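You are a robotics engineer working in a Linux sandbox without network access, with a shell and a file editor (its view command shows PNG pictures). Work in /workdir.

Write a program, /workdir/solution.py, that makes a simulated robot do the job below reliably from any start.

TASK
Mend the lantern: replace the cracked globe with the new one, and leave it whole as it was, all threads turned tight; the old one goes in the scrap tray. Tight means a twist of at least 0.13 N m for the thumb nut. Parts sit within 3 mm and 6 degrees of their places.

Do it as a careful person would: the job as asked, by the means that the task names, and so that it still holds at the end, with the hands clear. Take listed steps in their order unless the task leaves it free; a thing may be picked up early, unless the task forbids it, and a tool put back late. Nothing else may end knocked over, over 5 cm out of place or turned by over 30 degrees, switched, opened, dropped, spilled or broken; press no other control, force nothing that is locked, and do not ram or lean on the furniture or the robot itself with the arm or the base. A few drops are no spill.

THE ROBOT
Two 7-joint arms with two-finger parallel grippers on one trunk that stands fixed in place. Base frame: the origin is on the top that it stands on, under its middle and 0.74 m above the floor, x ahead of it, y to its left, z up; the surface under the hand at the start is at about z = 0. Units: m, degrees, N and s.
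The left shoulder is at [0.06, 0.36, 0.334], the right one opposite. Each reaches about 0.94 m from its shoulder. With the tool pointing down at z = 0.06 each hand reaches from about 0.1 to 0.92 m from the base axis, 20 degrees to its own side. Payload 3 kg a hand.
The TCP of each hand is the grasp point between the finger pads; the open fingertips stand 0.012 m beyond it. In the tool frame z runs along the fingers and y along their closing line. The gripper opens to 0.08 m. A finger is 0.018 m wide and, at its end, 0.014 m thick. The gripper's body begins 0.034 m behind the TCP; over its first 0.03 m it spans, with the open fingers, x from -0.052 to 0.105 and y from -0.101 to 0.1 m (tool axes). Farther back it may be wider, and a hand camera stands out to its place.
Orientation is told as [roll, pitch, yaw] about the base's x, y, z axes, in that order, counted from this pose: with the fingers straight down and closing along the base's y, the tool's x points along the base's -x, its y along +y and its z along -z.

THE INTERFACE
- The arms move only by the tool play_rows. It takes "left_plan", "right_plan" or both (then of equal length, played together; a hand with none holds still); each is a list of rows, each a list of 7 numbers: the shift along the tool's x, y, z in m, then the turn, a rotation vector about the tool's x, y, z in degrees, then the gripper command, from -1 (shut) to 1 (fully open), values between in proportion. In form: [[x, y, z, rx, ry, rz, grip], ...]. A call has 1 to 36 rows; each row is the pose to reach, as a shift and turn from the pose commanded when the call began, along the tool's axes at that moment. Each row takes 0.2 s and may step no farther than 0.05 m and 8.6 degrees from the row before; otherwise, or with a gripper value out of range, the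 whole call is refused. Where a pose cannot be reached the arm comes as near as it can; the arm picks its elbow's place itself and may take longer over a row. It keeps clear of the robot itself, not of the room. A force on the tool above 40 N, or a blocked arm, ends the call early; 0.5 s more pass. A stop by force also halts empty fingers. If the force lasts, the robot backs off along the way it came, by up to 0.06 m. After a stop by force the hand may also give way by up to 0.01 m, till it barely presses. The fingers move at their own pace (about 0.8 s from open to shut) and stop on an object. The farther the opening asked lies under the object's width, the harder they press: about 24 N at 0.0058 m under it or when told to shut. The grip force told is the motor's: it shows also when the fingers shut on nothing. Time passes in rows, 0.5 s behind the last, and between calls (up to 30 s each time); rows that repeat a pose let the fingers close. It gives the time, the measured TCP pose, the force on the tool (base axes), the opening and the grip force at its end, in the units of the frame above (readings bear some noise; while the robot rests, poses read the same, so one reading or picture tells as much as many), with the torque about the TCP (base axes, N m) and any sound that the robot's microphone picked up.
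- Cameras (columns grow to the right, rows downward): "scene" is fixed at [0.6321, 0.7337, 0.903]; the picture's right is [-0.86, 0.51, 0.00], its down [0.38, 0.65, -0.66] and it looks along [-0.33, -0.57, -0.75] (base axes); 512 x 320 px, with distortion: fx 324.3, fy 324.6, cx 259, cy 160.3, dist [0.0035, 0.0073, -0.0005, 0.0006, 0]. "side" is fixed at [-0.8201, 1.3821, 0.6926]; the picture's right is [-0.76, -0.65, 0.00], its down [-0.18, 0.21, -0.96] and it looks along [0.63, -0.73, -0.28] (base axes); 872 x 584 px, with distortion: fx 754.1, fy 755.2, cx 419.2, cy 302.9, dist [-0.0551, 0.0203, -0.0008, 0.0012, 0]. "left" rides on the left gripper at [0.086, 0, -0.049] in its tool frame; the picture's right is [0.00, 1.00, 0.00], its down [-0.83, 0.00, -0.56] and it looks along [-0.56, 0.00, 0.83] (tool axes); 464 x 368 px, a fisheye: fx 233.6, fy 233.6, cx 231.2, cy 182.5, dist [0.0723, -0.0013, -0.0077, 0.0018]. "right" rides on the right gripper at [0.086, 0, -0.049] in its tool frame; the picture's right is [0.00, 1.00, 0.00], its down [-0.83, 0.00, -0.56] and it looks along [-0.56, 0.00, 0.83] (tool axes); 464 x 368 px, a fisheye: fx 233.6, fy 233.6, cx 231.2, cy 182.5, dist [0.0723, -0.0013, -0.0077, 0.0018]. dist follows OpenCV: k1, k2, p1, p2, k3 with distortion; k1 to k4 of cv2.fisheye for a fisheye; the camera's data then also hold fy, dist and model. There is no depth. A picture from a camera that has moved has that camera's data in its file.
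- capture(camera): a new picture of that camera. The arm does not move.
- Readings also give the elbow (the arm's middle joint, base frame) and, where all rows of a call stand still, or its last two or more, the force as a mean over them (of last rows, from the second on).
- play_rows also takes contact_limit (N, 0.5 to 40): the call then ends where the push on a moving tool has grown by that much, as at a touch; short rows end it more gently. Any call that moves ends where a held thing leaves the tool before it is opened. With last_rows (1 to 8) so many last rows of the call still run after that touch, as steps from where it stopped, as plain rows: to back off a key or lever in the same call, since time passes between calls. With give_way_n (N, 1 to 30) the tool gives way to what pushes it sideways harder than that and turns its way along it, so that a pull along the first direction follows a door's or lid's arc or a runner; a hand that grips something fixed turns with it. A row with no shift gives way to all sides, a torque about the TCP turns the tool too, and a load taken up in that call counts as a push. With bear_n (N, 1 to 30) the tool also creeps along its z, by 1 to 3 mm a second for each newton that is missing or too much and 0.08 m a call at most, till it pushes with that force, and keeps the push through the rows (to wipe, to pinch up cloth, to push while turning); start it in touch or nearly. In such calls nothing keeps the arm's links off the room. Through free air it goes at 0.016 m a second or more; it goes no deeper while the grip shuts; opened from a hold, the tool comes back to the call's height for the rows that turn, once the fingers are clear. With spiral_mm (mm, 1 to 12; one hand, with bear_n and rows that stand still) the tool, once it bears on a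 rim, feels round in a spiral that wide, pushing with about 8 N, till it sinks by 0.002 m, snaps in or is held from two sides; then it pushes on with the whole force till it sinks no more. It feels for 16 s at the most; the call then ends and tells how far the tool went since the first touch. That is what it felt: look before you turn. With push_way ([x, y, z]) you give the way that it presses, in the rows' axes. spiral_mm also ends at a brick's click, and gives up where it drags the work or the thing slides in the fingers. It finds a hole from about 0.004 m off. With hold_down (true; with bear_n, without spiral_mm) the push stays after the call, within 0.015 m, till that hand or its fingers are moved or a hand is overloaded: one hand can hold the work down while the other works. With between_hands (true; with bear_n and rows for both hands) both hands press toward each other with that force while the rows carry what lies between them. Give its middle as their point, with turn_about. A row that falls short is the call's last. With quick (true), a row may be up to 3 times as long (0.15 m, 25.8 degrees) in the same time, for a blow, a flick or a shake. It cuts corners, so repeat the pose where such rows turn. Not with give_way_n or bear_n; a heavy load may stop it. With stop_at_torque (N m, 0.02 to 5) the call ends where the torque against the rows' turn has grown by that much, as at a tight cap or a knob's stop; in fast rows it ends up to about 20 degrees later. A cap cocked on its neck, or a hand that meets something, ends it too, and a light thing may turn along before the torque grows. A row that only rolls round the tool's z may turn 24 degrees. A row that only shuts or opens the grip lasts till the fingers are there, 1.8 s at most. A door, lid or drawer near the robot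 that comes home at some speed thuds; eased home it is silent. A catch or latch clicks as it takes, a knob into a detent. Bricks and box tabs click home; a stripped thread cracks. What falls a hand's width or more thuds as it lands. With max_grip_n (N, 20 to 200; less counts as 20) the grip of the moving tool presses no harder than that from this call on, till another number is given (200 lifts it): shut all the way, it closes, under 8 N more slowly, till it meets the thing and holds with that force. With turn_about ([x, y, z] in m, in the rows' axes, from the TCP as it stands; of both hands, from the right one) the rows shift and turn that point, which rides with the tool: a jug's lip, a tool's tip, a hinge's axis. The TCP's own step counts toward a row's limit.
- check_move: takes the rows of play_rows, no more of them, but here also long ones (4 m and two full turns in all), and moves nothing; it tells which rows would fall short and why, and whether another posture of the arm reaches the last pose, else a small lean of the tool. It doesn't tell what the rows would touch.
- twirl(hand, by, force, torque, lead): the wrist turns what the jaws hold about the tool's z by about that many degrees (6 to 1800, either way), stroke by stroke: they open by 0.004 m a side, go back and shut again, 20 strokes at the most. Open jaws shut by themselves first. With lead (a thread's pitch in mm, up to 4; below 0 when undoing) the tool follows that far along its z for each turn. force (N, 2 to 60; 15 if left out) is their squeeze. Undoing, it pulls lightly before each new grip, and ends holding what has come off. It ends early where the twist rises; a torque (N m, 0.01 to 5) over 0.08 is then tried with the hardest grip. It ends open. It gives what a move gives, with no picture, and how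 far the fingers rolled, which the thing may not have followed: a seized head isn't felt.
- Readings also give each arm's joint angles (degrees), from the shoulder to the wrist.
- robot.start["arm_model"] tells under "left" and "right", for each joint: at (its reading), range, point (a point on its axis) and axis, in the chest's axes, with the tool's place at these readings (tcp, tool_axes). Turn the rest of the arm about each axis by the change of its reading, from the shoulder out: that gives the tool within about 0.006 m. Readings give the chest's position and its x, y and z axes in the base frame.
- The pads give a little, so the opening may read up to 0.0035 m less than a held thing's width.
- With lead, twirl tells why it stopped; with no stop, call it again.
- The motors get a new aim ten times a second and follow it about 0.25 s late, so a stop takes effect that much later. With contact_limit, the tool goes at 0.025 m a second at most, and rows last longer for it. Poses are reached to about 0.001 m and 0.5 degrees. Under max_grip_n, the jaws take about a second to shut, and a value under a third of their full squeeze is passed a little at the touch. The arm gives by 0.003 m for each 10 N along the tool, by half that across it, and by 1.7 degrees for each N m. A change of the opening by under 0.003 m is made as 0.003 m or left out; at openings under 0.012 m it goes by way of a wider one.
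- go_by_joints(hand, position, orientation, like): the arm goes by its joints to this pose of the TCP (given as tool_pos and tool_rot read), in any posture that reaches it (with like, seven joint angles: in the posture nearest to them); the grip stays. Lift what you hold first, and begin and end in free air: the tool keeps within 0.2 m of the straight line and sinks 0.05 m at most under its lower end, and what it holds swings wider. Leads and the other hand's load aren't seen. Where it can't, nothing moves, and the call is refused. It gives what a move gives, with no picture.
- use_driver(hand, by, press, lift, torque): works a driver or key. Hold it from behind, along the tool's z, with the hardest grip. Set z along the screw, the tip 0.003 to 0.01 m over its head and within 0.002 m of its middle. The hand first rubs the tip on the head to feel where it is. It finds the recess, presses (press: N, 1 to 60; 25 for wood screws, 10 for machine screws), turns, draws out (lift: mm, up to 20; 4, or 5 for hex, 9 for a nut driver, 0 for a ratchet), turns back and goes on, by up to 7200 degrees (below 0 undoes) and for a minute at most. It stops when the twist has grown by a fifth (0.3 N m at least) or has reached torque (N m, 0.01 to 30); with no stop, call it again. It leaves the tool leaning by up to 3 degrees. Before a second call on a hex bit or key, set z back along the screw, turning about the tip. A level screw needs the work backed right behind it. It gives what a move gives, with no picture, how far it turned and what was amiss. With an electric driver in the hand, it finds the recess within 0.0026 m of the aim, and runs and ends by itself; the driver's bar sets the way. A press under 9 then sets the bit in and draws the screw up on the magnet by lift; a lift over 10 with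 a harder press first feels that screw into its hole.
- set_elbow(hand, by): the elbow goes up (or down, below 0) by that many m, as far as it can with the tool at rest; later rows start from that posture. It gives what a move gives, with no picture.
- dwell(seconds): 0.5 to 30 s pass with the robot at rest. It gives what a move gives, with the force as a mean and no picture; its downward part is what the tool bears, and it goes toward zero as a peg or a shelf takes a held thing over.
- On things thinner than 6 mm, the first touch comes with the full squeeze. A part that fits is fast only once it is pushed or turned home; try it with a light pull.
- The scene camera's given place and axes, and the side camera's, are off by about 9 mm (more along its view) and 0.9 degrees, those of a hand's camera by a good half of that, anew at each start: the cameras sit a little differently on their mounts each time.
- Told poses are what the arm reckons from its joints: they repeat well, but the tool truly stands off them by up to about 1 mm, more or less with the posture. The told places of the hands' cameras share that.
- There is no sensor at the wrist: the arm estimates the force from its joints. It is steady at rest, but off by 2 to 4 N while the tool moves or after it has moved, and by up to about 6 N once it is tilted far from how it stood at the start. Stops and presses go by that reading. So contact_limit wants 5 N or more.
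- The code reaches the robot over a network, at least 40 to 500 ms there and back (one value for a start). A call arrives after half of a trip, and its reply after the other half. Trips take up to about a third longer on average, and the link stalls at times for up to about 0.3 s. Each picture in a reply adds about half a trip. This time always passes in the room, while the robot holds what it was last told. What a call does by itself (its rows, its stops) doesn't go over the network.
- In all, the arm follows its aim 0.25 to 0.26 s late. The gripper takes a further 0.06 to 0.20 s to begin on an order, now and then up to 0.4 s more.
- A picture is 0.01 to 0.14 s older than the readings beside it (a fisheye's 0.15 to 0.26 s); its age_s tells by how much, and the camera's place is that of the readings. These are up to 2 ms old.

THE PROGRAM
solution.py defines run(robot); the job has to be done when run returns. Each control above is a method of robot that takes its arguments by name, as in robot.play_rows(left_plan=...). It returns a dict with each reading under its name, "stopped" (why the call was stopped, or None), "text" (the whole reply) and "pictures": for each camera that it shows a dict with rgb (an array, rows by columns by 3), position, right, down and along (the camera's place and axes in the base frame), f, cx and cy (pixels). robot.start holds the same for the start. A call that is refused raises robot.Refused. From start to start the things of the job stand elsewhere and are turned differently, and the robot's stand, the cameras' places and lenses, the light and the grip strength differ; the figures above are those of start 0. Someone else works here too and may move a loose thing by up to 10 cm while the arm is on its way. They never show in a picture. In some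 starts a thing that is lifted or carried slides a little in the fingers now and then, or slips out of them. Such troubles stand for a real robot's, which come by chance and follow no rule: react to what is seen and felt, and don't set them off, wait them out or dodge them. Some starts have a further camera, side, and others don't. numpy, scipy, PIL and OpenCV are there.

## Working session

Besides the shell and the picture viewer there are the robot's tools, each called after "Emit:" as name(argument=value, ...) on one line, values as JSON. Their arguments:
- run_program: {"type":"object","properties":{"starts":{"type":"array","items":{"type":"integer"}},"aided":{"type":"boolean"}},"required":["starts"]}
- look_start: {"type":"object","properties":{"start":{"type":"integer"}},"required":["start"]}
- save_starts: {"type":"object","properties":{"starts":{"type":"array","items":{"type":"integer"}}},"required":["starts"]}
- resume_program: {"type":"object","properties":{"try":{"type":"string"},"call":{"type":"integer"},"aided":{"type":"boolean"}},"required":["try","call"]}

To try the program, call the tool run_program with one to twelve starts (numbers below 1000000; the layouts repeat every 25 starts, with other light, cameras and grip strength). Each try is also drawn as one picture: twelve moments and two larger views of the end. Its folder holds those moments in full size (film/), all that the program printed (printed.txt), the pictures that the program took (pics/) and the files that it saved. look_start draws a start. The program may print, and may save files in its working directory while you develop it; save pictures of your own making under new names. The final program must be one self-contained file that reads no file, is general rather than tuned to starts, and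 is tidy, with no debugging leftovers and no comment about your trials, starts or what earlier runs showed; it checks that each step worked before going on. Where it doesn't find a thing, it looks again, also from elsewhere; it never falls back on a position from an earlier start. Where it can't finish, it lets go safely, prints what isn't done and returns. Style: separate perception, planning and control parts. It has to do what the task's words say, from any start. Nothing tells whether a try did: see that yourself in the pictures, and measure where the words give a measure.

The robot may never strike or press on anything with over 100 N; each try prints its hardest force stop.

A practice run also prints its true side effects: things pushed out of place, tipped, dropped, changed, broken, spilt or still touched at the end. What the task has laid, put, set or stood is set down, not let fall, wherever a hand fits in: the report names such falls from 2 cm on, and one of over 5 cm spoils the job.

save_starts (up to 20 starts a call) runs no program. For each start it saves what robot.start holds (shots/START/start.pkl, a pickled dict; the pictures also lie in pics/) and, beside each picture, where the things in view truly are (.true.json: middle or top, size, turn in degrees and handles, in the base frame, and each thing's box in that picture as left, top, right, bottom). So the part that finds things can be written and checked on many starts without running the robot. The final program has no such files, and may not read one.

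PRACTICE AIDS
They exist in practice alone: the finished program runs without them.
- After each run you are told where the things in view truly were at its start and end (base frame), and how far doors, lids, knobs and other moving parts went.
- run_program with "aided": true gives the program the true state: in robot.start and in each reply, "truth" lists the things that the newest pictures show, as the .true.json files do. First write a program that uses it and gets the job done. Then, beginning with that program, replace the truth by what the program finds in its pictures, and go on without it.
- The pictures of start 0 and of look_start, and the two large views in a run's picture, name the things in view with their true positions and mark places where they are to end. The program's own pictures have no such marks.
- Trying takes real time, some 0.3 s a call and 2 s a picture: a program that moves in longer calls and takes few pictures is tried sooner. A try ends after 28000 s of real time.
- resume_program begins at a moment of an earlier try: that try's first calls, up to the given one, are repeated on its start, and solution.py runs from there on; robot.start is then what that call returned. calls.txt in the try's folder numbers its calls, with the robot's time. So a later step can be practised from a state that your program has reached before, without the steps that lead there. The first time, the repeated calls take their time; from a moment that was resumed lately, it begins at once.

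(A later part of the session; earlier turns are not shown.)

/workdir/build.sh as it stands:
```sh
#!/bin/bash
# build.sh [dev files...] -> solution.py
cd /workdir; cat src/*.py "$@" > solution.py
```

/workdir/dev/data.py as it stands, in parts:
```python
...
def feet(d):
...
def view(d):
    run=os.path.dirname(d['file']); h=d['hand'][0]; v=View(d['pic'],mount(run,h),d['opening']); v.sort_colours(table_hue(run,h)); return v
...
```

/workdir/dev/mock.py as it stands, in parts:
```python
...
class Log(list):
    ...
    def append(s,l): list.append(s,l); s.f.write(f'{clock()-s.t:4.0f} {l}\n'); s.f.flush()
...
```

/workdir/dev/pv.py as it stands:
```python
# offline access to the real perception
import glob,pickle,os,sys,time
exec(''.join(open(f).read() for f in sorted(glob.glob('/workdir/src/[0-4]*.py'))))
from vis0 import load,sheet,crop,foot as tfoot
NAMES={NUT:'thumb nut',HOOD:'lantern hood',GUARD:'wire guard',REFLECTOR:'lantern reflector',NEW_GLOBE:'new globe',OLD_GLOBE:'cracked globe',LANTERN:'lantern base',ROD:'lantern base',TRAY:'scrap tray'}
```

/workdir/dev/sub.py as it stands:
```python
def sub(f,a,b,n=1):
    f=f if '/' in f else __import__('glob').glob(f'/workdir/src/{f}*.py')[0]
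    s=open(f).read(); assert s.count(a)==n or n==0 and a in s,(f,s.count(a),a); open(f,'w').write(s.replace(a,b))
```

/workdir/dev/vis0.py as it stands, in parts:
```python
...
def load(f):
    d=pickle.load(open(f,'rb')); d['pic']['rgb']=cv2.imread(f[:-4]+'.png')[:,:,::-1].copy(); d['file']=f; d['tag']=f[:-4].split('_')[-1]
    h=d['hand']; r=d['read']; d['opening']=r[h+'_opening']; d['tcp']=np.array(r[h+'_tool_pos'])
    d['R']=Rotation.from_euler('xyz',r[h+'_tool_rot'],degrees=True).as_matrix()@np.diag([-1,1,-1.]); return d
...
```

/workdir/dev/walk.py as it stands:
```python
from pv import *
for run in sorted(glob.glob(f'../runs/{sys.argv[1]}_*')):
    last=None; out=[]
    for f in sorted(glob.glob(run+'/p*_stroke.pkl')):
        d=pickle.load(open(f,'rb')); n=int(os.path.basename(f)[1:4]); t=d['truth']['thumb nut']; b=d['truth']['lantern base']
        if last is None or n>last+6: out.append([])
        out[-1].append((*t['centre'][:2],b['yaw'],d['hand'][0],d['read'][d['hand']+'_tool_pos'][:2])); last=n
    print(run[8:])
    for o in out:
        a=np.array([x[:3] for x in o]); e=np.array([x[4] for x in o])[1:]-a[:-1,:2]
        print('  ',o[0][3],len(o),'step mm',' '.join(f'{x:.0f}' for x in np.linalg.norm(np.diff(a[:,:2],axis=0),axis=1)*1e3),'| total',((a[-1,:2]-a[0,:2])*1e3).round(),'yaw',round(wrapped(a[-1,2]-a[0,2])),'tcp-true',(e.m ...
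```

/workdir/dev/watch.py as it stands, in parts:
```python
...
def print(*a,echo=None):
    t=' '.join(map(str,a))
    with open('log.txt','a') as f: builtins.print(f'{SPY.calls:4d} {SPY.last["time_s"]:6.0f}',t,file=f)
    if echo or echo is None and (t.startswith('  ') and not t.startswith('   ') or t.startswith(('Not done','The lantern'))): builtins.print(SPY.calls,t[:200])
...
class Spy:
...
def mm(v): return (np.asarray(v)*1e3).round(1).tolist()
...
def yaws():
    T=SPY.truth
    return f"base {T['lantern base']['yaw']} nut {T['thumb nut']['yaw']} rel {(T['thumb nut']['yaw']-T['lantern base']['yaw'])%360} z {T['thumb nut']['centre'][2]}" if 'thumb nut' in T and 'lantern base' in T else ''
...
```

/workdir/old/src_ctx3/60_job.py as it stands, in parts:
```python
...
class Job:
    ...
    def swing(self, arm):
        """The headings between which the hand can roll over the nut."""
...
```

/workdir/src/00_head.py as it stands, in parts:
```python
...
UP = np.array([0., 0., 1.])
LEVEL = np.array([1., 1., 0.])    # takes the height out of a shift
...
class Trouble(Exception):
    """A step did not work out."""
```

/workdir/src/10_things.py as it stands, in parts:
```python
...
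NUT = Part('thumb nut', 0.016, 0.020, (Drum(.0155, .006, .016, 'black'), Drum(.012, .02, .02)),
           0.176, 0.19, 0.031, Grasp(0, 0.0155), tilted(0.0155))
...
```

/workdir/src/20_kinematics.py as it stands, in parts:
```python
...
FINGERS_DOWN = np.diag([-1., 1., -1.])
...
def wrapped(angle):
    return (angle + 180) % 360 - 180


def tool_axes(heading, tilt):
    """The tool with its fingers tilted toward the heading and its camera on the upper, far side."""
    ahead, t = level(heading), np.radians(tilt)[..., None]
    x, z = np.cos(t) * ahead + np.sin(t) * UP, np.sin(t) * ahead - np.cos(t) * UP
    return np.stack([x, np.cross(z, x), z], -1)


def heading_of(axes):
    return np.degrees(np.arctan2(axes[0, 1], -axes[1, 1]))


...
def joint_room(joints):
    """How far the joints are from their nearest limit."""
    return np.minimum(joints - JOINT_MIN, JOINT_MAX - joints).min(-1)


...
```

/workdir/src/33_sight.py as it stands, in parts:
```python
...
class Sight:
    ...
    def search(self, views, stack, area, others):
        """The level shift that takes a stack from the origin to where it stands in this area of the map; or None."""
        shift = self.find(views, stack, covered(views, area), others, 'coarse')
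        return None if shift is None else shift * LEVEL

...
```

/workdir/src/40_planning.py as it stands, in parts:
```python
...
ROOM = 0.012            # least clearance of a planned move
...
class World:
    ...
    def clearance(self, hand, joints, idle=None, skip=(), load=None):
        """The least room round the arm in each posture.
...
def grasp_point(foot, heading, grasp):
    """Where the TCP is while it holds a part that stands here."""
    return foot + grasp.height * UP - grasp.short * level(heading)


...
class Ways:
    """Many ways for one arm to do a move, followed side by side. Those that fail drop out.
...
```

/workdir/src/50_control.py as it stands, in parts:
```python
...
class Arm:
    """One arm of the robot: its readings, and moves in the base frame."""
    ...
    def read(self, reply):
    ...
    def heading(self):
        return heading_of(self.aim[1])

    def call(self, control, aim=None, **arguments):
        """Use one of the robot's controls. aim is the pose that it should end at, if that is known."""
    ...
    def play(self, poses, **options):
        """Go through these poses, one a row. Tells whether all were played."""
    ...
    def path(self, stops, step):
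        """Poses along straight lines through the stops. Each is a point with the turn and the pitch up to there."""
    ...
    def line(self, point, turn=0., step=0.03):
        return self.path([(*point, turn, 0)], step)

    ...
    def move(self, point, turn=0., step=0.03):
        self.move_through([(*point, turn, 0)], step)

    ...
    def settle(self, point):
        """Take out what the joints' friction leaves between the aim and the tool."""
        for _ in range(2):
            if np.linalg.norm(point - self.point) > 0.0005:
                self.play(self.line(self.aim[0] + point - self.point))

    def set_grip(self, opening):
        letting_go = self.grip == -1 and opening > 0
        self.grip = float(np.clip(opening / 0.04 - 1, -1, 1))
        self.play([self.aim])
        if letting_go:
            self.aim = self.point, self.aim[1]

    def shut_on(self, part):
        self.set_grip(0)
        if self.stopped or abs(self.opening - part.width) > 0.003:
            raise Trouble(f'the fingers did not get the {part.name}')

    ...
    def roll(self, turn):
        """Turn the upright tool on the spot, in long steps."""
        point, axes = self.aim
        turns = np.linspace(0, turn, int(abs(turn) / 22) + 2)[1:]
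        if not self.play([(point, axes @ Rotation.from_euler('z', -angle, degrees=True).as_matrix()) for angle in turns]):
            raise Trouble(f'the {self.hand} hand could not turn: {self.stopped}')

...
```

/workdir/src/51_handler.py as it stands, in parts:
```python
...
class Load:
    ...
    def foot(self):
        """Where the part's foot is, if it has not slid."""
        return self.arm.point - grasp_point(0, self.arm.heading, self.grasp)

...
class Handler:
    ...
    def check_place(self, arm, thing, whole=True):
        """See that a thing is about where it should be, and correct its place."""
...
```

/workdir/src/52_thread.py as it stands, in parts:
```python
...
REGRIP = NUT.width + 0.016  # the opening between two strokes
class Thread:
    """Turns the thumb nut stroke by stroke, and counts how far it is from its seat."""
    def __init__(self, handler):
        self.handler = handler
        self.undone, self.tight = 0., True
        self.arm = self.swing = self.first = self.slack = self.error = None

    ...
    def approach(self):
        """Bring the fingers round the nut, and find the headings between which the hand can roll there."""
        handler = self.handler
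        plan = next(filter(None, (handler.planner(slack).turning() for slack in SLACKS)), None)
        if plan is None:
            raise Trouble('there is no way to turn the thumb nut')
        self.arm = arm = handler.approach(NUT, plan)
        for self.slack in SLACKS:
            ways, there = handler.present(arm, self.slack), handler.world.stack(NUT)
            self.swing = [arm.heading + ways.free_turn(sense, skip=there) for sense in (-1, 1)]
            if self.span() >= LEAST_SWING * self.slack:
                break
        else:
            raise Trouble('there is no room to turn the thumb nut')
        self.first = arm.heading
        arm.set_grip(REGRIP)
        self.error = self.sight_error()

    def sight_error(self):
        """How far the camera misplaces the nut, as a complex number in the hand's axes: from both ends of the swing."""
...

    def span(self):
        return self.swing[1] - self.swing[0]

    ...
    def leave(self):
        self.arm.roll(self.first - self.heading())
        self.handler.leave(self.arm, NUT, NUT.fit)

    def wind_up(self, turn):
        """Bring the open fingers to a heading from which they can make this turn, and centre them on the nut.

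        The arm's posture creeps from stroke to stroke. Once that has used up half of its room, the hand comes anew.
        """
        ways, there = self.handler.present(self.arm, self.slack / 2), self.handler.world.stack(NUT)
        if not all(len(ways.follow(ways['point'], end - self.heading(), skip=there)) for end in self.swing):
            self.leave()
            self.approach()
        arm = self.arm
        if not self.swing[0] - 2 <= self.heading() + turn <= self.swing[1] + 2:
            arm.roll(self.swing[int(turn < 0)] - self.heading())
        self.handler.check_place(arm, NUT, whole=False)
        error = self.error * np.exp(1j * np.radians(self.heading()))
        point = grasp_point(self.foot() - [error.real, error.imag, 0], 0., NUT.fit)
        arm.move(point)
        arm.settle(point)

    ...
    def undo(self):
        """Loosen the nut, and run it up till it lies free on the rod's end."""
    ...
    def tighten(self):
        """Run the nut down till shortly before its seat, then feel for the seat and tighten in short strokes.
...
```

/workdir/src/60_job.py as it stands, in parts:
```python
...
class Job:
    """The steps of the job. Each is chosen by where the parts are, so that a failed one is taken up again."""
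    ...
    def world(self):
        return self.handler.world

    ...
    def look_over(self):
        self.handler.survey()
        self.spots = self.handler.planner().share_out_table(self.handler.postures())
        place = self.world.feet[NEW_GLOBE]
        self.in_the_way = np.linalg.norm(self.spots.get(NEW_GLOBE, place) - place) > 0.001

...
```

View /workdir/pics/m.png

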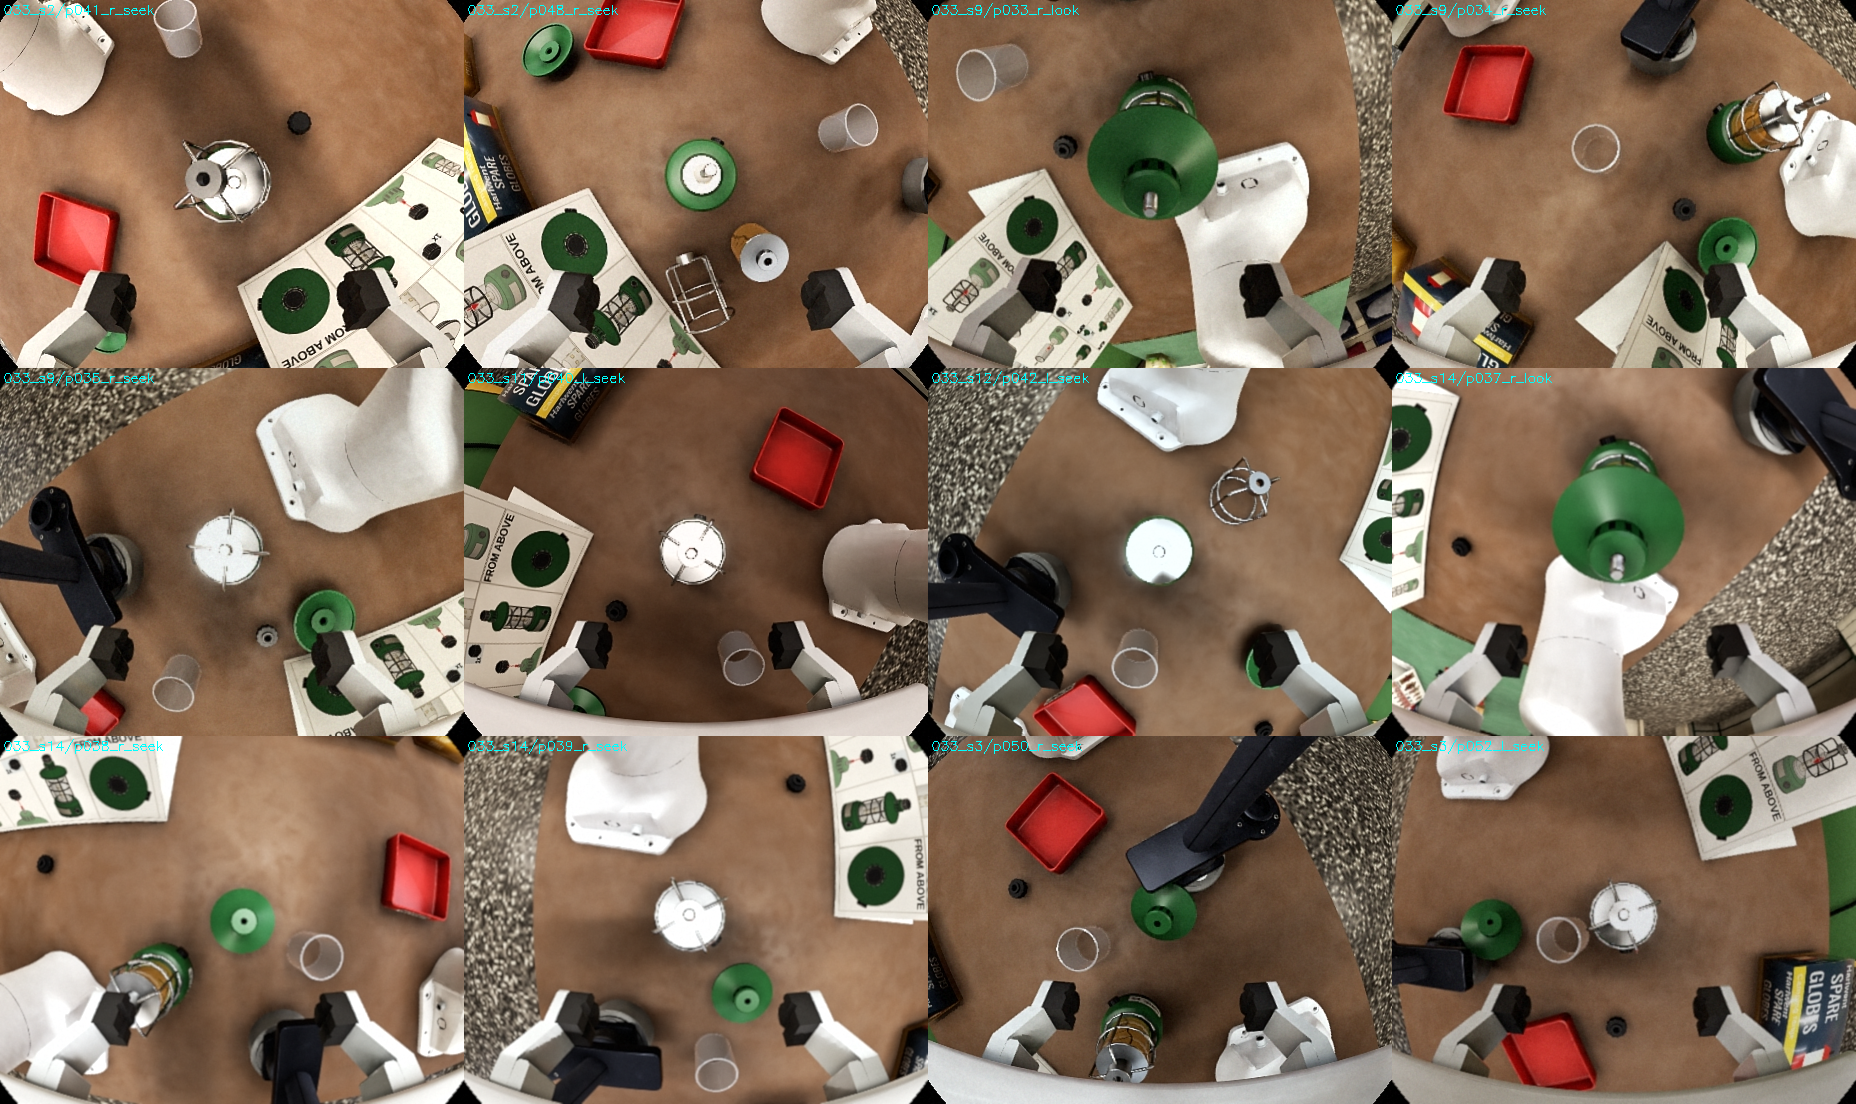

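```bash
cd /workdir/dev; cat > w2.py <<'E'
from data import *
for run in sys.argv[1:]:
    print(run); fs=sorted(glob.glob(f'../runs/{run}/p*.pkl'))[8:]
    ds=[load(f) for f in fs[:22]]
    for d,n in zip(ds,ds[1:]):
        h=d['hand']; v=view(d); t=np.array(d['truth']['thumb nut']['centre']); s={k:n['meta']['feet'][k.name] for k in (NUT,)}[NUT]
        r=d['read']; print(os.path.basename(d['file'])[:12],'hd',round(heading_of(v.tool_axes)),'seen-true',((s-t)[:2]*1e3).round(1),'tcp-true',((v.tcp-t)[:2]*1e3).round(1),'lean',np.degrees(v.tool_axes[:2,2]).round(2),'true',(t[:2]*1e3).round(),d['truth']['lantern base']['yaw'],np.round(r[h+'_joint angles']).astype(int).tolist())
E
python3 w2.py 033_start14 | head -16;  python3 w2.py 033_start12 | head -12
```

```text
033_start14
p009_r_look. hd -45 seen-true [-0.1  1.1] tcp-true [-0.6  0.5] lean [-0.04  0.06] true [125. 146.] -97.0 [-6, 24, 92, 130, -30, 54, -31]
p010_r_look. hd -135 seen-true [-0.8  0.5] tcp-true [-1.   2.4] lean [0.12 0.05] true [125. 146.] -97.0 [21, 12, 62, 134, -17, 42, 50]
p011_r_look. hd 45 seen-true [-0.   1.1] tcp-true [-0.7  1.4] lean [-0.2   0.01] true [125. 146.] -97.0 [2, 43, 84, 130, -53, 58, -106]
p012_r_strok hd -135 seen-true [-0.7  0.6] tcp-true [-0.8  2. ] lean [0.17 0.19] true [125. 146.] -97.0 [21, 12, 62, 134, -17, 41, 50]
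p013_r_strok hd -116 seen-true [-1.2  0.4] tcp-true [-0.9  1.2] lean [0.06 0.43] true [124. 148.] -81.0 [18, 14, 65, 134, -19, 42, 32]
p014_r_strok hd -95 seen-true [-0.9  0.9] tcp-true [-0.9  1.3] lean [-0.22  0.51] true [121. 150.] -72.0 [15, 16, 68, 133, -22, 42, 14]
p015_r_strok hd -75 seen-true [-0.5  0.6] tcp-true [-0.9  2.1] lean [-0.24  0.26] true [118. 152.] -65.0 [14, 20, 70, 132, -27, 44, -2]
p016_r_strok hd -135 seen-true [-0.8  0.8] tcp-true [-1.1  2.1] lean [0.21 0.21] true [118. 152.] -64.0 [26, 13, 57, 133, -17, 41, 51]
p017_r_strok hd -135 seen-true [-1.3  0.6] tcp-true [-1.  -0.7] lean [0.2  0.12] true [118. 154.] -61.0 [26, 12, 58, 133, -16, 42, 50]
p018_r_strok hd -135 seen-true [-1.   1.2] tcp-true [-1.3  1.3] lean [0.26 0.07] true [118. 155.] -59.0 [26, 12, 58, 132, -16, 42, 50]
p019_r_strok hd -135 seen-true [-1.8  1. ] tcp-true [-2.2  0.7] lean [0.17 0.17] true [119. 157.] -57.0 [27, 13, 57, 132, -16, 42, 50]
p020_r_strok hd -135 seen-true [-1.1  0.9] tcp-true [-0.4  0.1] lean [0.18 0.22] true [117. 159.] -53.0 [27, 13, 57, 132, -16, 42, 50]
p021_r_strok hd -135 seen-true [-1.6  1.2] tcp-true [-1.1  0.5] lean [0.06 0.19] true [116. 161.] -48.0 [27, 13, 57, 131, -17, 42, 51]
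p022_r_strok hd -135 seen-true [-1.3  0.9] tcp-true [-0.  -0.4] lean [-0.02  0.23] true [114. 164.] -43.0 [27, 14, 57, 131, -17, 43, 51]
p023_r_strok hd -135 seen-true [-2.1  1. ] tcp-true [-0.9 -1. ] lean [-0.04  0.11] true [113. 167.] -36.0 [28, 14, 56, 130, -17, 43, 52]
033_start12
p009_r_look. hd 15 seen-true [ 0.1 -1.5] tcp-true [ 2.9 -1.7] lean [-0.42 -0.08] true [108. 139.] -134.0 [-8, 27, 95, 132, -33, 56, -87]
p010_r_look. hd -75 seen-true [ 1.1 -0.8] tcp-true [ 1.2 -1.8] lean [0.06 0.43] true [108. 139.] -134.0 [16, 11, 68, 136, -16, 40, -9]
p011_r_look. hd 105 seen-true [ 1.  -0.9] tcp-true [ 1.2 -2. ] lean [-0.1  -0.11] true [108. 139.] -134.0 [1, 46, 86, 132, -56, 60, -163]
p012_r_strok hd -75 seen-true [ 1.2 -1.1] tcp-true [ 1.2 -1.8] lean [-0.46  0.32] true [108. 139.] -134.0 [16, 11, 67, 136, -15, 40, -10]
p013_r_strok hd -55 seen-true [ 0.9 -0.8] tcp-true [ 0.6 -0.2] lean [-0.14  0.26] true [110. 139.] -126.0 [13, 14, 71, 136, -21, 42, -26]
p014_r_strok hd -35 seen-true [ 0.9 -0.7] tcp-true [ 0.8 -0.5] lean [-0.31  0.31] true [111. 139.] -122.0 [9, 17, 75, 136, -24, 42, -43]
p015_r_strok hd -15 seen-true [ 1.  -0.9] tcp-true [ 1.7 -0.9] lean [-0.37  0.25] true [111. 139.] -122.0 [6, 21, 78, 135, -29, 44, -60]
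p016_r_strok hd -75 seen-true [ 1.2 -0.5] tcp-true [ 2.  -0.8] lean [-0.13  0.35] true [111. 139.] -122.0 [18, 12, 66, 136, -16, 40, -9]
p017_r_strok hd -75 seen-true [ 1.5 -1.2] tcp-true [ 0.3 -0.7] lean [-0.33  0.33] true [113. 139.] -119.0 [17, 11, 66, 136, -15, 40, -10]
p018_r_strok hd -75 seen-true [1.9 0. ] tcp-true [0.  0.4] lean [-0.29  0.14] true [115. 138.] -115.0 [17, 11, 66, 136, -15, 41, -10]
p019_r_strok hd -75 seen-true [1.3 0. ] tcp-true [1.1 0.4] lean [-0.19  0.32] true [117. 137.] -113.0 [16, 10, 67, 136, -14, 41, -11]
```

```bash
cd /workdir/dev; cat > w3.py <<'E'
from pv import *
for run in sorted(glob.glob(f'../runs/{sys.argv[1]}_*')):
    ds=[pickle.load(open(f,'rb')) for f in sorted(glob.glob(run+'/p*_stroke.pkl'))[:7]]
    b=np.array([d['truth']['lantern base']['yaw'] for d in ds]); n=np.array([d['truth']['thumb nut']['yaw'] for d in ds])
    tw=[l.split('twist')[1].split()[0] for l in open(run+'/log.txt') if ' stroke ' in l and 'twist' in l][:4]
    print(run[8:].ljust(12),'base',wrapped(np.diff(b)).astype(int),'rel',wrapped(np.diff(n-b))[:4].astype(int),tw)
E
python3 w3.py '03[23]'
```

```text
032_start0   base [0 0 0 0 1 0] rel [20 20 20 21] ['0.07', '0.03', '-0.03', '0.09']
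032_start10  base [2 0 0 0 1 0] rel [ 5 20 20 20] ['0.22', '0.04', '0.02', '0.01']
032_start11  base [-2  0  0  0  1  0] rel [15 19 20 19] ['0.29', '0.01', '-0.05', '-0.02']
032_start12  base [0 0 1 0 0 0] rel [ 3 20 19 20] ['0.22', '0.09', '0.1', '-0.03']
032_start14  base [ 1 -1  1  0  1  7] rel [19 21 18 20] ['0.11', '0.03', '0.02', '0.05']
032_start18  base [1 0 0 0 3 4] rel [17 19 20 19] ['0.13', '0.03', '0.04', '0.01']
032_start2   base [1 0 0 0 0 2] rel [17 20 19 20] ['0.14', '0.02', '0.06', '-0.09']
032_start21  base [1 0 0 0 1 2] rel [19 20 20 19] ['0.08', '-0.01', '0.08', '-0.09']
032_start22  base [6 5 0 0 0 1] rel [14 15 20 20] ['0.16', '0.01', '-0.02', '0.02']
032_start5   base [0 0 0 0 0 1] rel [20 20 21 19] ['0.12', '0.03', '0.01', '-0.01']
032_start7   base [2 0 0 0 0 0] rel [17 20 21 20] ['0.09', '0.04', '0.08', '-0.02']
032_start8   base [6 3 0 0 0 0] rel [ 6 17 20 19] ['0.22', '0.07', '0.02', '-0.04']
033_start0   base [1 0 0 0 0 1] rel [18 20 21 20] ['0.14', '-0.01', '0.04', '-0.01']
033_start10  base [2 6 1 0 0 0] rel [ 5 13 19 21] ['0.15', '0.18', '0.02', '0.05']
033_start11  base [3 9 0 0 0 1] rel [16 11 19 20] ['0.15', '0.01', '-0.01', '0.08']
033_start12  base [8 4 0 0 3 4] rel [ 0 17 20 19] ['0.08', '-0.26', '-0.01', '0.11']
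033_start13  base [ 9 14 12  6  4  0] rel [ 1  5  8 14] ['0.27', '0.23', '0.18', '0.03']
033_start14  base [16  9  7  1  3  2] rel [ 4 10 13 19] ['0.19', '0.16', '0.05', '0.05']
033_start2   base [5 6 0 0 1 2] rel [13 14 20 20] ['0.13', '0.03', '0.0', '-0.02']
033_start3   base [ 2 -4  0  0  1  0] rel [ 9 26 20 19] ['0.18', '0.08', '0.02', '0.08']
033_start4   base [0 0 0 0 0 0] rel [19 20 20 20] ['0.14', '-0.02', '0.1', '0.06']
033_start5   base [3 0 0 0 0 0] rel [16 20 20 20] ['0.1', '0.03', '0.02', '-0.02']
033_start6   base [3 4 0 0 2 3] rel [16 16 21 20] ['0.12', '0.03', '0.0', '0.0']
033_start9   base [ 8 10  4  0  5  1] rel [11 10 16 21] ['0.13', '0.02', '0.09', '0.04']
```

```bash
cd /workdir; cat > dev/roll7.py <<'E'
def roll7(self,turn):
    point,axes=self.aim; turned=axes@Rotation.from_euler('z',-turn,degrees=True).as_matrix(); q=self.joints.copy(); t=SPY.last['time_s']
    joints=self.joints+(-turn if self.hand=='right' else turn)*np.eye(7)[6]
    self.call('go_by_joints',(point,turned),hand=self.hand,position=point.tolist(),orientation=Rotation.from_matrix(turned@FINGERS_DOWN).as_euler('xyz',degrees=True).tolist(),like=joints.tolist())
    print('      roll',round(turn),(self.joints-q).round(1),mm(self.point-point),'lean',np.degrees(self.axes[:2,2]).round(2),'t',round(SPY.last['time_s']-t,1),self.force,self.stopped)
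    if self.stopped: raise Trouble(self.stopped)
Arm.roll=roll7
def free_turn(self,sense,**check):
    s=-sense if self.hand=='right' else sense
    for turn in range(0,90,10):
        j=self['joints']+s*(turn+10)*np.eye(7)[6]
        if joint_room(j)[0]<5 or self.world.clearance(self.hand,j,**check)[0]<ROOM*self.slack: return turn*sense
    return 90*sense
Ways.free_turn=free_turn
Thread.sight_error=lambda s:0j
def wind_up(self,turn):
    arm=self.arm
    if not self.swing[0]-2<=self.heading()+turn<=self.swing[1]+2: arm.roll(self.swing[int(turn<0)]-self.heading())
    self.handler.check_place(arm,NUT,whole=False)
    point=grasp_point(self.foot(),0.,NUT.fit); arm.move(point); arm.settle(point)
Thread.wind_up=wind_up
def stroke(self,turn,pressed=False):
    self.wind_up(turn); arm=self.arm; arm.shut_on(NUT); f=arm.force
    if pressed: arm.play(arm.line(arm.aim[0]-.003*UP)); print('      press',arm.force-f)
    arm.roll(turn); twist=arm.torque[2]; arm.set_grip(REGRIP); self.undone+=turn; self.handler.world.feet[NUT]=self.foot()
    print('      stroke',round(turn),'undone',round(self.undone),'twist',round((arm.torque[2]-twist)*np.sign(turn),2),yaws())
Thread.stroke=stroke
def run(robot):
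    global SPY
    SPY=Spy(robot); J=SPY.job=Job(SPY); H=J.handler
    try: J.look_over(); J.thread.undo()
    except Exception: print('CRASH',traceback.format_exc()[-500:],echo=True)
E
./build.sh dev/watch.py dev/roll7.py
```

```text
(no output)
```

Emit:
run_program(starts=[14,13,12,11], aided=true)

```text
start 14: the program ran to its end; ended at 372 s after 173 calls; force stops 0; side effects: none; picture: runs/034_start14/film.png
truly, at the start (base frame, m): lantern base middle [0.125, 0.143, 0.095], turned -97.0 degrees; new globe middle [0.141, -0.032, 0.035], turned -145.0 degrees; wire guard middle [0.125, 0.146, 0.101], turned -97.0 degrees; lantern hood middle [0.125, 0.146, 0.158], turned -97.0 degrees; thumb nut middle [0.125, 0.146, 0.186], turned -97.0 degrees; cracked globe middle [0.125, 0.146, 0.087], turned -97.0 degrees; lamp scrap top [0.255, -0.236, 0.004], turned -101.0 degrees; leaflet middle [0.444, 0.378, 0.133], turned -94.0 degrees; spare globes box middle [0.6, -0.15, 0.045], turned -89.0 degrees
truly, at the end (base frame, m): lantern base middle [0.108, 0.175, 0.095], turned -36.0 degrees; new globe middle [0.141, -0.032, 0.035], turned -145.0 degrees; wire guard middle [0.106, 0.177, 0.101], turned -35.0 degrees; lantern hood middle [0.106, 0.177, 0.158], turned -35.0 degrees; thumb nut middle [0.106, 0.177, 0.193], turned 162.0 degrees; cracked globe middle [0.105, 0.176, 0.087], turned -36.0 degrees; lamp scrap top [0.255, -0.236, 0.004], turned -101.0 degrees; leaflet middle [0.444, 0.378, 0.133], turned -94.0 degrees

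start 13: the program ran to its end; ended at 375 s after 179 calls; force stops 0; side effects: none; picture: runs/034_start13/film.png
truly, at the start (base frame, m): lantern base middle [0.124, 0.085, 0.095], turned -126.0 degrees; new globe middle [0.211, 0.202, 0.035], turned -70.0 degrees; wire guard middle [0.126, 0.087, 0.101], turned -126.0 degrees; lantern hood middle [0.126, 0.087, 0.158], turned -126.0 degrees; thumb nut middle [0.126, 0.087, 0.186], turned -126.0 degrees; cracked globe middle [0.126, 0.087, 0.087], turned -126.0 degrees; lamp scrap top [0.17, -0.106, 0.004], turned -65.0 degrees; leaflet middle [0.409, 0.421, 0.133], turned -83.0 degrees; spare globes box middle [0.55, 0.0, 0.045], turned -89.0 degrees; lamp cells box middle [0.55, -0.24, 0.035], turned -92.0 degrees
truly, at the end (base frame, m): lantern base middle [0.114, 0.104, 0.095], turned -79.0 degrees; new globe middle [0.211, 0.202, 0.035], turned -70.0 degrees; wire guard middle [0.114, 0.108, 0.101], turned -78.0 degrees; lantern hood middle [0.114, 0.108, 0.158], turned -78.0 degrees; thumb nut middle [0.114, 0.107, 0.193], turned 117.0 degrees; cracked globe middle [0.113, 0.107, 0.087], turned -79.0 degrees; lamp scrap top [0.17, -0.106, 0.004], turned -65.0 degrees; scrap tray middle [0.17, -0.106, 0.018], turned -65.0 degrees

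start 12: the program ran to its end; ended at 352 s after 176 calls; force stops 0; side effects: none; picture: runs/034_start12/film.png
truly, at the start (base frame, m): lantern base middle [0.106, 0.137, 0.095], turned -134.0 degrees; new globe middle [0.173, -0.004, 0.035], turned 137.0 degrees; lantern reflector middle [0.108, 0.139, 0.126], turned -134.0 degrees; wire guard middle [0.108, 0.139, 0.101], turned -134.0 degrees; lantern hood middle [0.108, 0.139, 0.158], turned -134.0 degrees; thumb nut middle [0.108, 0.139, 0.186], turned -134.0 degrees; cracked globe middle [0.108, 0.139, 0.087], turned -134.0 degrees; lamp scrap top [0.16, -0.164, 0.004], turned -113.0 degrees; leaflet middle [0.511, 0.472, 0.133], turned -95.0 degrees; spare globes box middle [0.6, -0.05, 0.045], turned -89.0 degrees
truly, at the end (base frame, m): lantern base middle [0.11, 0.128, 0.095], turned -120.0 degrees; new globe middle [0.173, -0.004, 0.035], turned 137.0 degrees; lantern reflector middle [0.112, 0.131, 0.126], turned -120.0 degrees; wire guard middle [0.112, 0.131, 0.101], turned -119.0 degrees; lantern hood middle [0.112, 0.131, 0.158], turned -121.0 degrees; thumb nut middle [0.111, 0.131, 0.193], turned 122.0 degrees; cracked globe middle [0.112, 0.131, 0.087], turned -120.0 degrees; lamp scrap top [0.16, -0.164, 0.004], turned -113.0 degrees; scrap tray middle [0.16, -0.164, 0.018], turned -113.0 degrees

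start 11: the program ran to its end; ended at 393 s after 173 calls; force stops 0; side effects: none; picture: runs/034_start11/film.png
truly, at the start (base frame, m): lantern base middle [0.325, -0.247, 0.095], turned -65.0 degrees; new globe middle [0.183, -0.146, 0.035], turned -74.0 degrees; lantern reflector middle [0.324, -0.244, 0.126], turned -65.0 degrees; wire guard middle [0.324, -0.244, 0.101], turned -65.0 degrees; lantern hood middle [0.324, -0.244, 0.158], turned -65.0 degrees; thumb nut middle [0.324, -0.244, 0.186], turned -65.0 degrees; cracked globe middle [0.324, -0.244, 0.087], turned -65.0 degrees; lamp scrap top [0.246, -0.45, 0.004], turned -85.0 degrees; leaflet middle [0.553, 0.024, 0.133], turned -88.0 degrees; scrap tray middle [0.246, -0.45, 0.018], turned -85.0 degrees
truly, at the end (base frame, m): lantern base middle [0.318, -0.243, 0.095], turned -53.0 degrees; new globe middle [0.183, -0.146, 0.035], turned -74.0 degrees; lantern reflector middle [0.316, -0.24, 0.126], turned -53.0 degrees; wire guard middle [0.316, -0.24, 0.101], turned -53.0 degrees; lantern hood middle [0.316, -0.24, 0.158], turned -53.0 degrees; thumb nut middle [0.317, -0.241, 0.193], turned -168.0 degrees; cracked globe middle [0.316, -0.241, 0.087], turned -53.0 degrees; lamp scrap top [0.246, -0.45, 0.004], turned -85.0 degrees; scrap tray middle [0.246, -0.45, 0.018], turned -85.0 degrees; leaflet middle [0.553, 0.024, 0.133], turned -88.0 degrees; spare globes box middle [0.65, -0.4, 0.045], turned -89.0 degrees
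```

```bash
cd /workdir/dev; python3 walk.py 034 | cut -c1-190 | paste - -; python3 w3.py 034; grep "roll\|press\|stroke" ../runs/034_start14/log.txt | grep -v find | cut -c18-170 | head -30
```

```text
034_start11	   l 17 step mm 0 0 0 0 0 0 1 0 1 1 2 0 0 1 2 1 | total [-8.  4.] yaw 12 tcp-true [-1.2 -0.1] [0.7 0.8]
034_start12	   r 17 step mm 0 0 0 0 1 0 1 2 1 0 1 1 1 0 1 0 | total [ 3. -8.] yaw 14 tcp-true [ 0.8 -1.2] [0.7 0.6]
034_start13	   r 17 step mm 1 1 1 0 1 2 0 2 2 3 1 2 1 4 4 0 | total [-12.  20.] yaw 47 tcp-true [-1.7  0.8] [0.9 0.7]
034_start14	   r 17 step mm 1 0 0 0 2 1 4 2 5 4 4 5 3 3 3 0 | total [-19.  30.] yaw 61 tcp-true [-1.2  1.1] [0.6 0.6]
034_start11  base [0 0 0 0 0 1] rel [19 20 20 21] ['0.1', '0.15', '-0.02', '-0.04']
034_start12  base [0 0 0 1 0 1] rel [19 20 20 19] ['0.19', '0.0', '-0.05', '0.02']
034_start13  base [9 4 0 0 2 2] rel [ 1 16 20 21] ['0.22', '0.14', '0.02', '0.06']
034_start14  base [1 0 0 0 2 3] rel [19 19 20 21] ['0.1', '0.06', '0.01', '0.02']
 press [ 0.7 -3.3  8.3]
 roll 20 [  0.3  -2.   -0.6   0.2   1.6  -1.3 -20.6] [0.2, 0.2, 3.2] lean [-0.04 -0.09] t 1.4 [-0.3 -3.8  8.8] False
 stroke 20 undone 20 twist 0.1 base -96.0 nut -77.0 rel 19.0 z 0.186
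 press [ 0.4 -2.   5.5]
 roll 20 [  0.3  -1.6  -0.6   0.1   1.5  -0.9 -20.5] [-0.2, -0.2, -0.4] lean [-0.13 -0.29] t 1.5 [-2.8 -1.7  1.4] False
 stroke 20 undone 40 twist 0.06 base -96.0 nut -58.0 rel 38.0 z 0.186
 press [-1.6 -0.8  5. ]
 roll 20 [  0.1  -1.2  -0.3   0.3   0.9  -0.9 -20.6] [-0.2, -0.5, 2.9] lean [-0.07 -0.12] t 1.4 [-1.  -3.1  7.9] False
 stroke 20 undone 60 twist 0.01 base -96.0 nut -38.0 rel 58.0 z 0.186
 press [ 0.3 -1.3  5.5]
 roll 20 [  0.   -0.7  -0.2   0.    0.8  -0.4 -20.7] [0.2, 0.1, -0.3] lean [-0.08 -0.06] t 1.5 [-0.4 -2.3  0.8] False
 stroke 20 undone 80 twist 0.02 base -96.0 nut -17.0 rel 79.0 z 0.186
 roll -170 [  0.5  -3.   -1.    0.4   2.4  -2.  168.6] [0.2, 0.2, 0.2] lean [0.14 0.14] t 4.9 [-1.3  0.4  0.2] False
 roll 180 [   0.5   -0.2   -0.3   -0.4    0.6    0.3 -180.3] [0.3, 0.7, 0.0] lean [ 0.21 -0.21] t 5.2 [-0.3  0.7  0. ] False
 stroke 180 undone 260 twist 0.04 base -94.0 nut 163.0 rel 257.0 z 0.187
 roll -180 [  0.5  -3.3  -1.2   0.6   3.1  -2.7 178.2] [0.0, 0.3, -0.2] lean [0.   0.14] t 5.1 [-1.4  0.  -0.3] False
 roll 180 [ 6.000e-01  2.000e-01 -2.000e-01 -6.000e-01  1.000e-01  8.000e-01
 stroke 180 undone 440 twist 0.0 base -91.0 nut -18.0 rel 73.0 z 0.187
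 roll -180 [  0.8  -2.9  -1.2   0.5   2.8  -1.9 178.3] [0.1, 0.0, -0.4] lean [ 0.21 -0.07] t 5.1 [-1.3  0.  -0.2] False
 roll 180 [ 0.000e+00  1.000e-01  0.000e+00 -2.000e-01  1.000e-01  1.000e-01
 stroke 180 undone 620 twist 0.05 base -87.0 nut 163.0 rel 250.0 z 0.188
 roll -180 [  0.8  -2.4  -1.1   0.5   2.3  -1.8 178.1] [0.2, 0.2, -0.4] lean [0.14 0.14] t 5.1 [-1.   0.4 -0.3] False
 roll 180 [  -0.2    0.5    0.4   -0.3   -0.6    0.7 -179.5] [0.4, 0.2, 0.4] lean [0.07 0.07] t 5.2 [-1.2  2.8 -0.8] False
 stroke 180 undone 800 twist -0.01 base -82.0 nut -18.0 rel 64.0 z 0.189
 roll -180 [  1.1  -2.7  -1.5   0.4   3.   -1.8 178.2] [-0.1, 0.0, 0.0] lean [0.14 0.14] t 5.1 [-1.6  1.  -0.6] False
 roll 180 [-1.000e-01  2.000e-01  2.000e-01 -1.000e-01 -1.000e-01  2.000e-01
 stroke 180 undone 980 twist 0.02 base -74.0 nut 163.0 rel 237.0 z 0.189
 roll -180 [  1.   -2.   -1.2   0.3   2.3  -1.  178.3] [0.1, 0.0, 0.0] lean [0.14 0.  ] t 5.2 [-2.3  0.   0.2] False
 roll 180 [ 3.000e-01  2.000e-01 -1.000e-01 -4.000e-01  0.000e+00  5.000e-01
 stroke 180 undone 1160 twist 0.06 base -66.0 nut -16.0 rel 50.0 z 0.19
```

```bash
cd /workdir/dev; for f in ../runs/032_*/log.txt; do grep -q " tight " $f && { echo $f | cut -d/ -f3; grep "stroke -\(18\|8\) " $f | awk '{printf "%s:%s(%s,b%s) ", $4,$8,$15,$11} END {print ""}' | sed 's/\.0//g' | rev | cut -c1-200 | rev; grep " tight " $f | sed 's/.* to //'; }; done
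```

```text
032_start0
base -152.0 nut 110.0 rel 262.0 z 0.186
032_start10
base -146.0 nut 68.0 rel 214.0 z 0.186
032_start11
base -59.0 nut 138.0 rel 197.0 z 0.186
032_start12
base -129.0 nut 90.0 rel 219.0 z 0.186
032_start14
base -69.0 nut 103.0 rel 172.0 z 0.186
032_start18
base -76.0 nut -145.0 rel 291.0 z 0.186
032_start2
base -134.0 nut 67.0 rel 201.0 z 0.186
032_start7
base -34.0 nut -170.0 rel 224.0 z 0.186bash: rev: command not found
bash: rev: command not found
bash: rev: command not found
bash: rev: command not found
bash: rev: command not found
bash: rev: command not found
bash: rev: command not found
bash: rev: command not found
bash: rev: command not found
bash: rev: command not found
bash: rev: command not found
bash: rev: command not found
bash: rev: command not found
bash: rev: command not found
bash: rev: command not found
bash: rev: command not found
```

```bash
cd /workdir/dev; cat > tight.py <<'E'
import sys,glob,re,numpy as np
for f in sorted(glob.glob(f'/workdir/runs/{sys.argv[1]}_*/log.txt')):
    L=[re.search(r'stroke (-18|-8) undone (\S+) twist (\S+) before: base (\S+) nut \S+ rel (\S+)',l) for l in open(f)]; L=[list(map(float,m.groups())) for m in L if m]
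    e=[re.search(r' tight .* to base (\S+) nut \S+ rel (\S+)',l) for l in open(f)]; e=[list(map(float,m.groups())) for m in e if m]
    if L and e:
        L=np.array(L); w=lambda a:(a+180)%360-180; b=w(np.diff(np.r_[L[:,3],e[-1][0]])); r=w(np.diff(np.r_[L[:,4],e[-1][1]]))
        print(f.split('/')[3],int(L[-1,1]),' '.join(f'{int(-x)}>{int(-y)}/b{int(-z)}:{t:.2f}' for x,y,z,t in list(zip(L[:,0],r,b,L[:,2]))[-7:]))
E
python3 tight.py 032
```

```text
032_start0 -56 18>18/b0:0.03 18>8/b0:0.07 8>3/b3:0.03 8>8/b1:0.13 8>6/b2:0.10 8>6/b2:0.06 8>0/b0:0.17
032_start10 -42 18>18/b0:0.04 18>18/b0:-0.00 18>17/b0:0.05 18>8/b0:0.11 8>-1/b3:0.08 8>-6/b1:0.18 8>0/b0:0.09
032_start11 -60 18>19/b0:0.05 18>17/b1:-0.01 18>18/b0:-0.01 18>6/b2:0.16 8>8/b1:0.14 8>8/b0:0.12 8>0/b0:0.15
032_start12 -32 18>18/b0:0.04 18>18/b0:0.03 18>5/b1:0.10 8>8/b0:0.08 8>7/b1:-0.01 8>8/b0:0.12 8>0/b0:0.21
032_start14 -34 18>17/b0:-0.05 18>18/b0:-0.00 18>18/b0:-0.00 18>12/b5:0.05 18>6/b2:0.14 8>8/b0:0.19 8>0/b0:0.22
032_start18 -32 18>8/b0:-0.02 18>17/b1:-0.03 18>7/b0:0.20 8>8/b0:0.06 8>7/b1:0.02 8>5/b3:0.07 8>0/b0:0.20
032_start2 -32 8>18/b0:0.01 18>18/b0:-0.00 18>17/b1:0.02 18>16/b0:0.05 18>6/b2:0.14 8>2/b5:0.24 8>0/b0:0.13
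032_start7 -50 18>17/b0:0.05 18>15/b2:0.04 18>4/b4:0.10 8>8/b0:0.10 8>3/b1:0.09 8>1/b2:0.11 8>0/b0:0.19
```

```bash
cd /workdir/dev; python3 - <<'E'
from sub import sub
s=open('../src/52_thread.py').read()
a=s.index("        self.error = self.sight_error()\n"); b=s.index("    def span(self):")
s=s[:a]+"        self.home = self.foot()\n\n"+s[b:]
s=s.replace("self.slack = self.error = None","self.slack = self.home = None")
s=s.replace("""        error = self.error * np.exp(1j * np.radians(self.heading()))
        point = grasp_point(self.foot() - [error.real, error.imag, 0], 0., NUT.fit)
""","""        drift = (self.foot() - self.home) * LEVEL
        point = grasp_point(self.foot() - np.clip(0.2 * drift, -0.002, 0.002), 0., NUT.fit)
""")
s=s.replace("""        The arm's posture creeps from stroke to stroke. Once that has used up half of its room, the hand comes anew.
""","""        The arm's posture creeps from stroke to stroke. Once that has used up half of its room, the hand comes anew.
        The lantern creeps toward the side on which the hand is off centre, so the hand aims a little against its drift.
""")
open('../src/52_thread.py','w').write(s)
E
cat > tt.py <<'E'
def rel():
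    T=SPY.truth; return wrapped(T['thumb nut']['yaw']-T['lantern base']['yaw']),T['lantern base']['yaw']
def run(robot):
    global SPY
    SPY=Spy(robot); J=SPY.job=Job(SPY); H=J.handler; T=J.thread
    try:
        J.look_over(); T.approach(); arm=T.arm; T.wind_up(-45); out=[]
        for k in range(16):
            a=arm.torque[2]; f=arm.force; arm.set_grip(0); o=arm.opening; b=arm.torque[2]; g=arm.force; arm.set_grip(REGRIP)
            out.append(f"{(arm.heading-SPY.truth['thumb nut']['yaw'])%30:.0f}:{o*1e3:.1f},{b-a:.2f},{rel()[0]:.0f}"); arm.roll(-3)
        print('  ',' '.join(out[:8])); print('  ',' '.join(out[8:]),SPY.last[arm.hand+'_grip_force'])
        for k in range(3):
            while T.undone<80+7*k: T.stroke(20,pressed=True)
            T.undone=25-rel()[0]; T.undone=rel()[0]-25; T.tight=False
            T.leave(); T.tighten(); print('  FINAL',rel(),round(T.undone)); T.undone=0; T.approach()
    except Exception: print('CRASH',traceback.format_exc()[-500:],echo=True)
E
cd ..; ./build.sh dev/watch.py dev/tt.py
```

```text
(no output)
```

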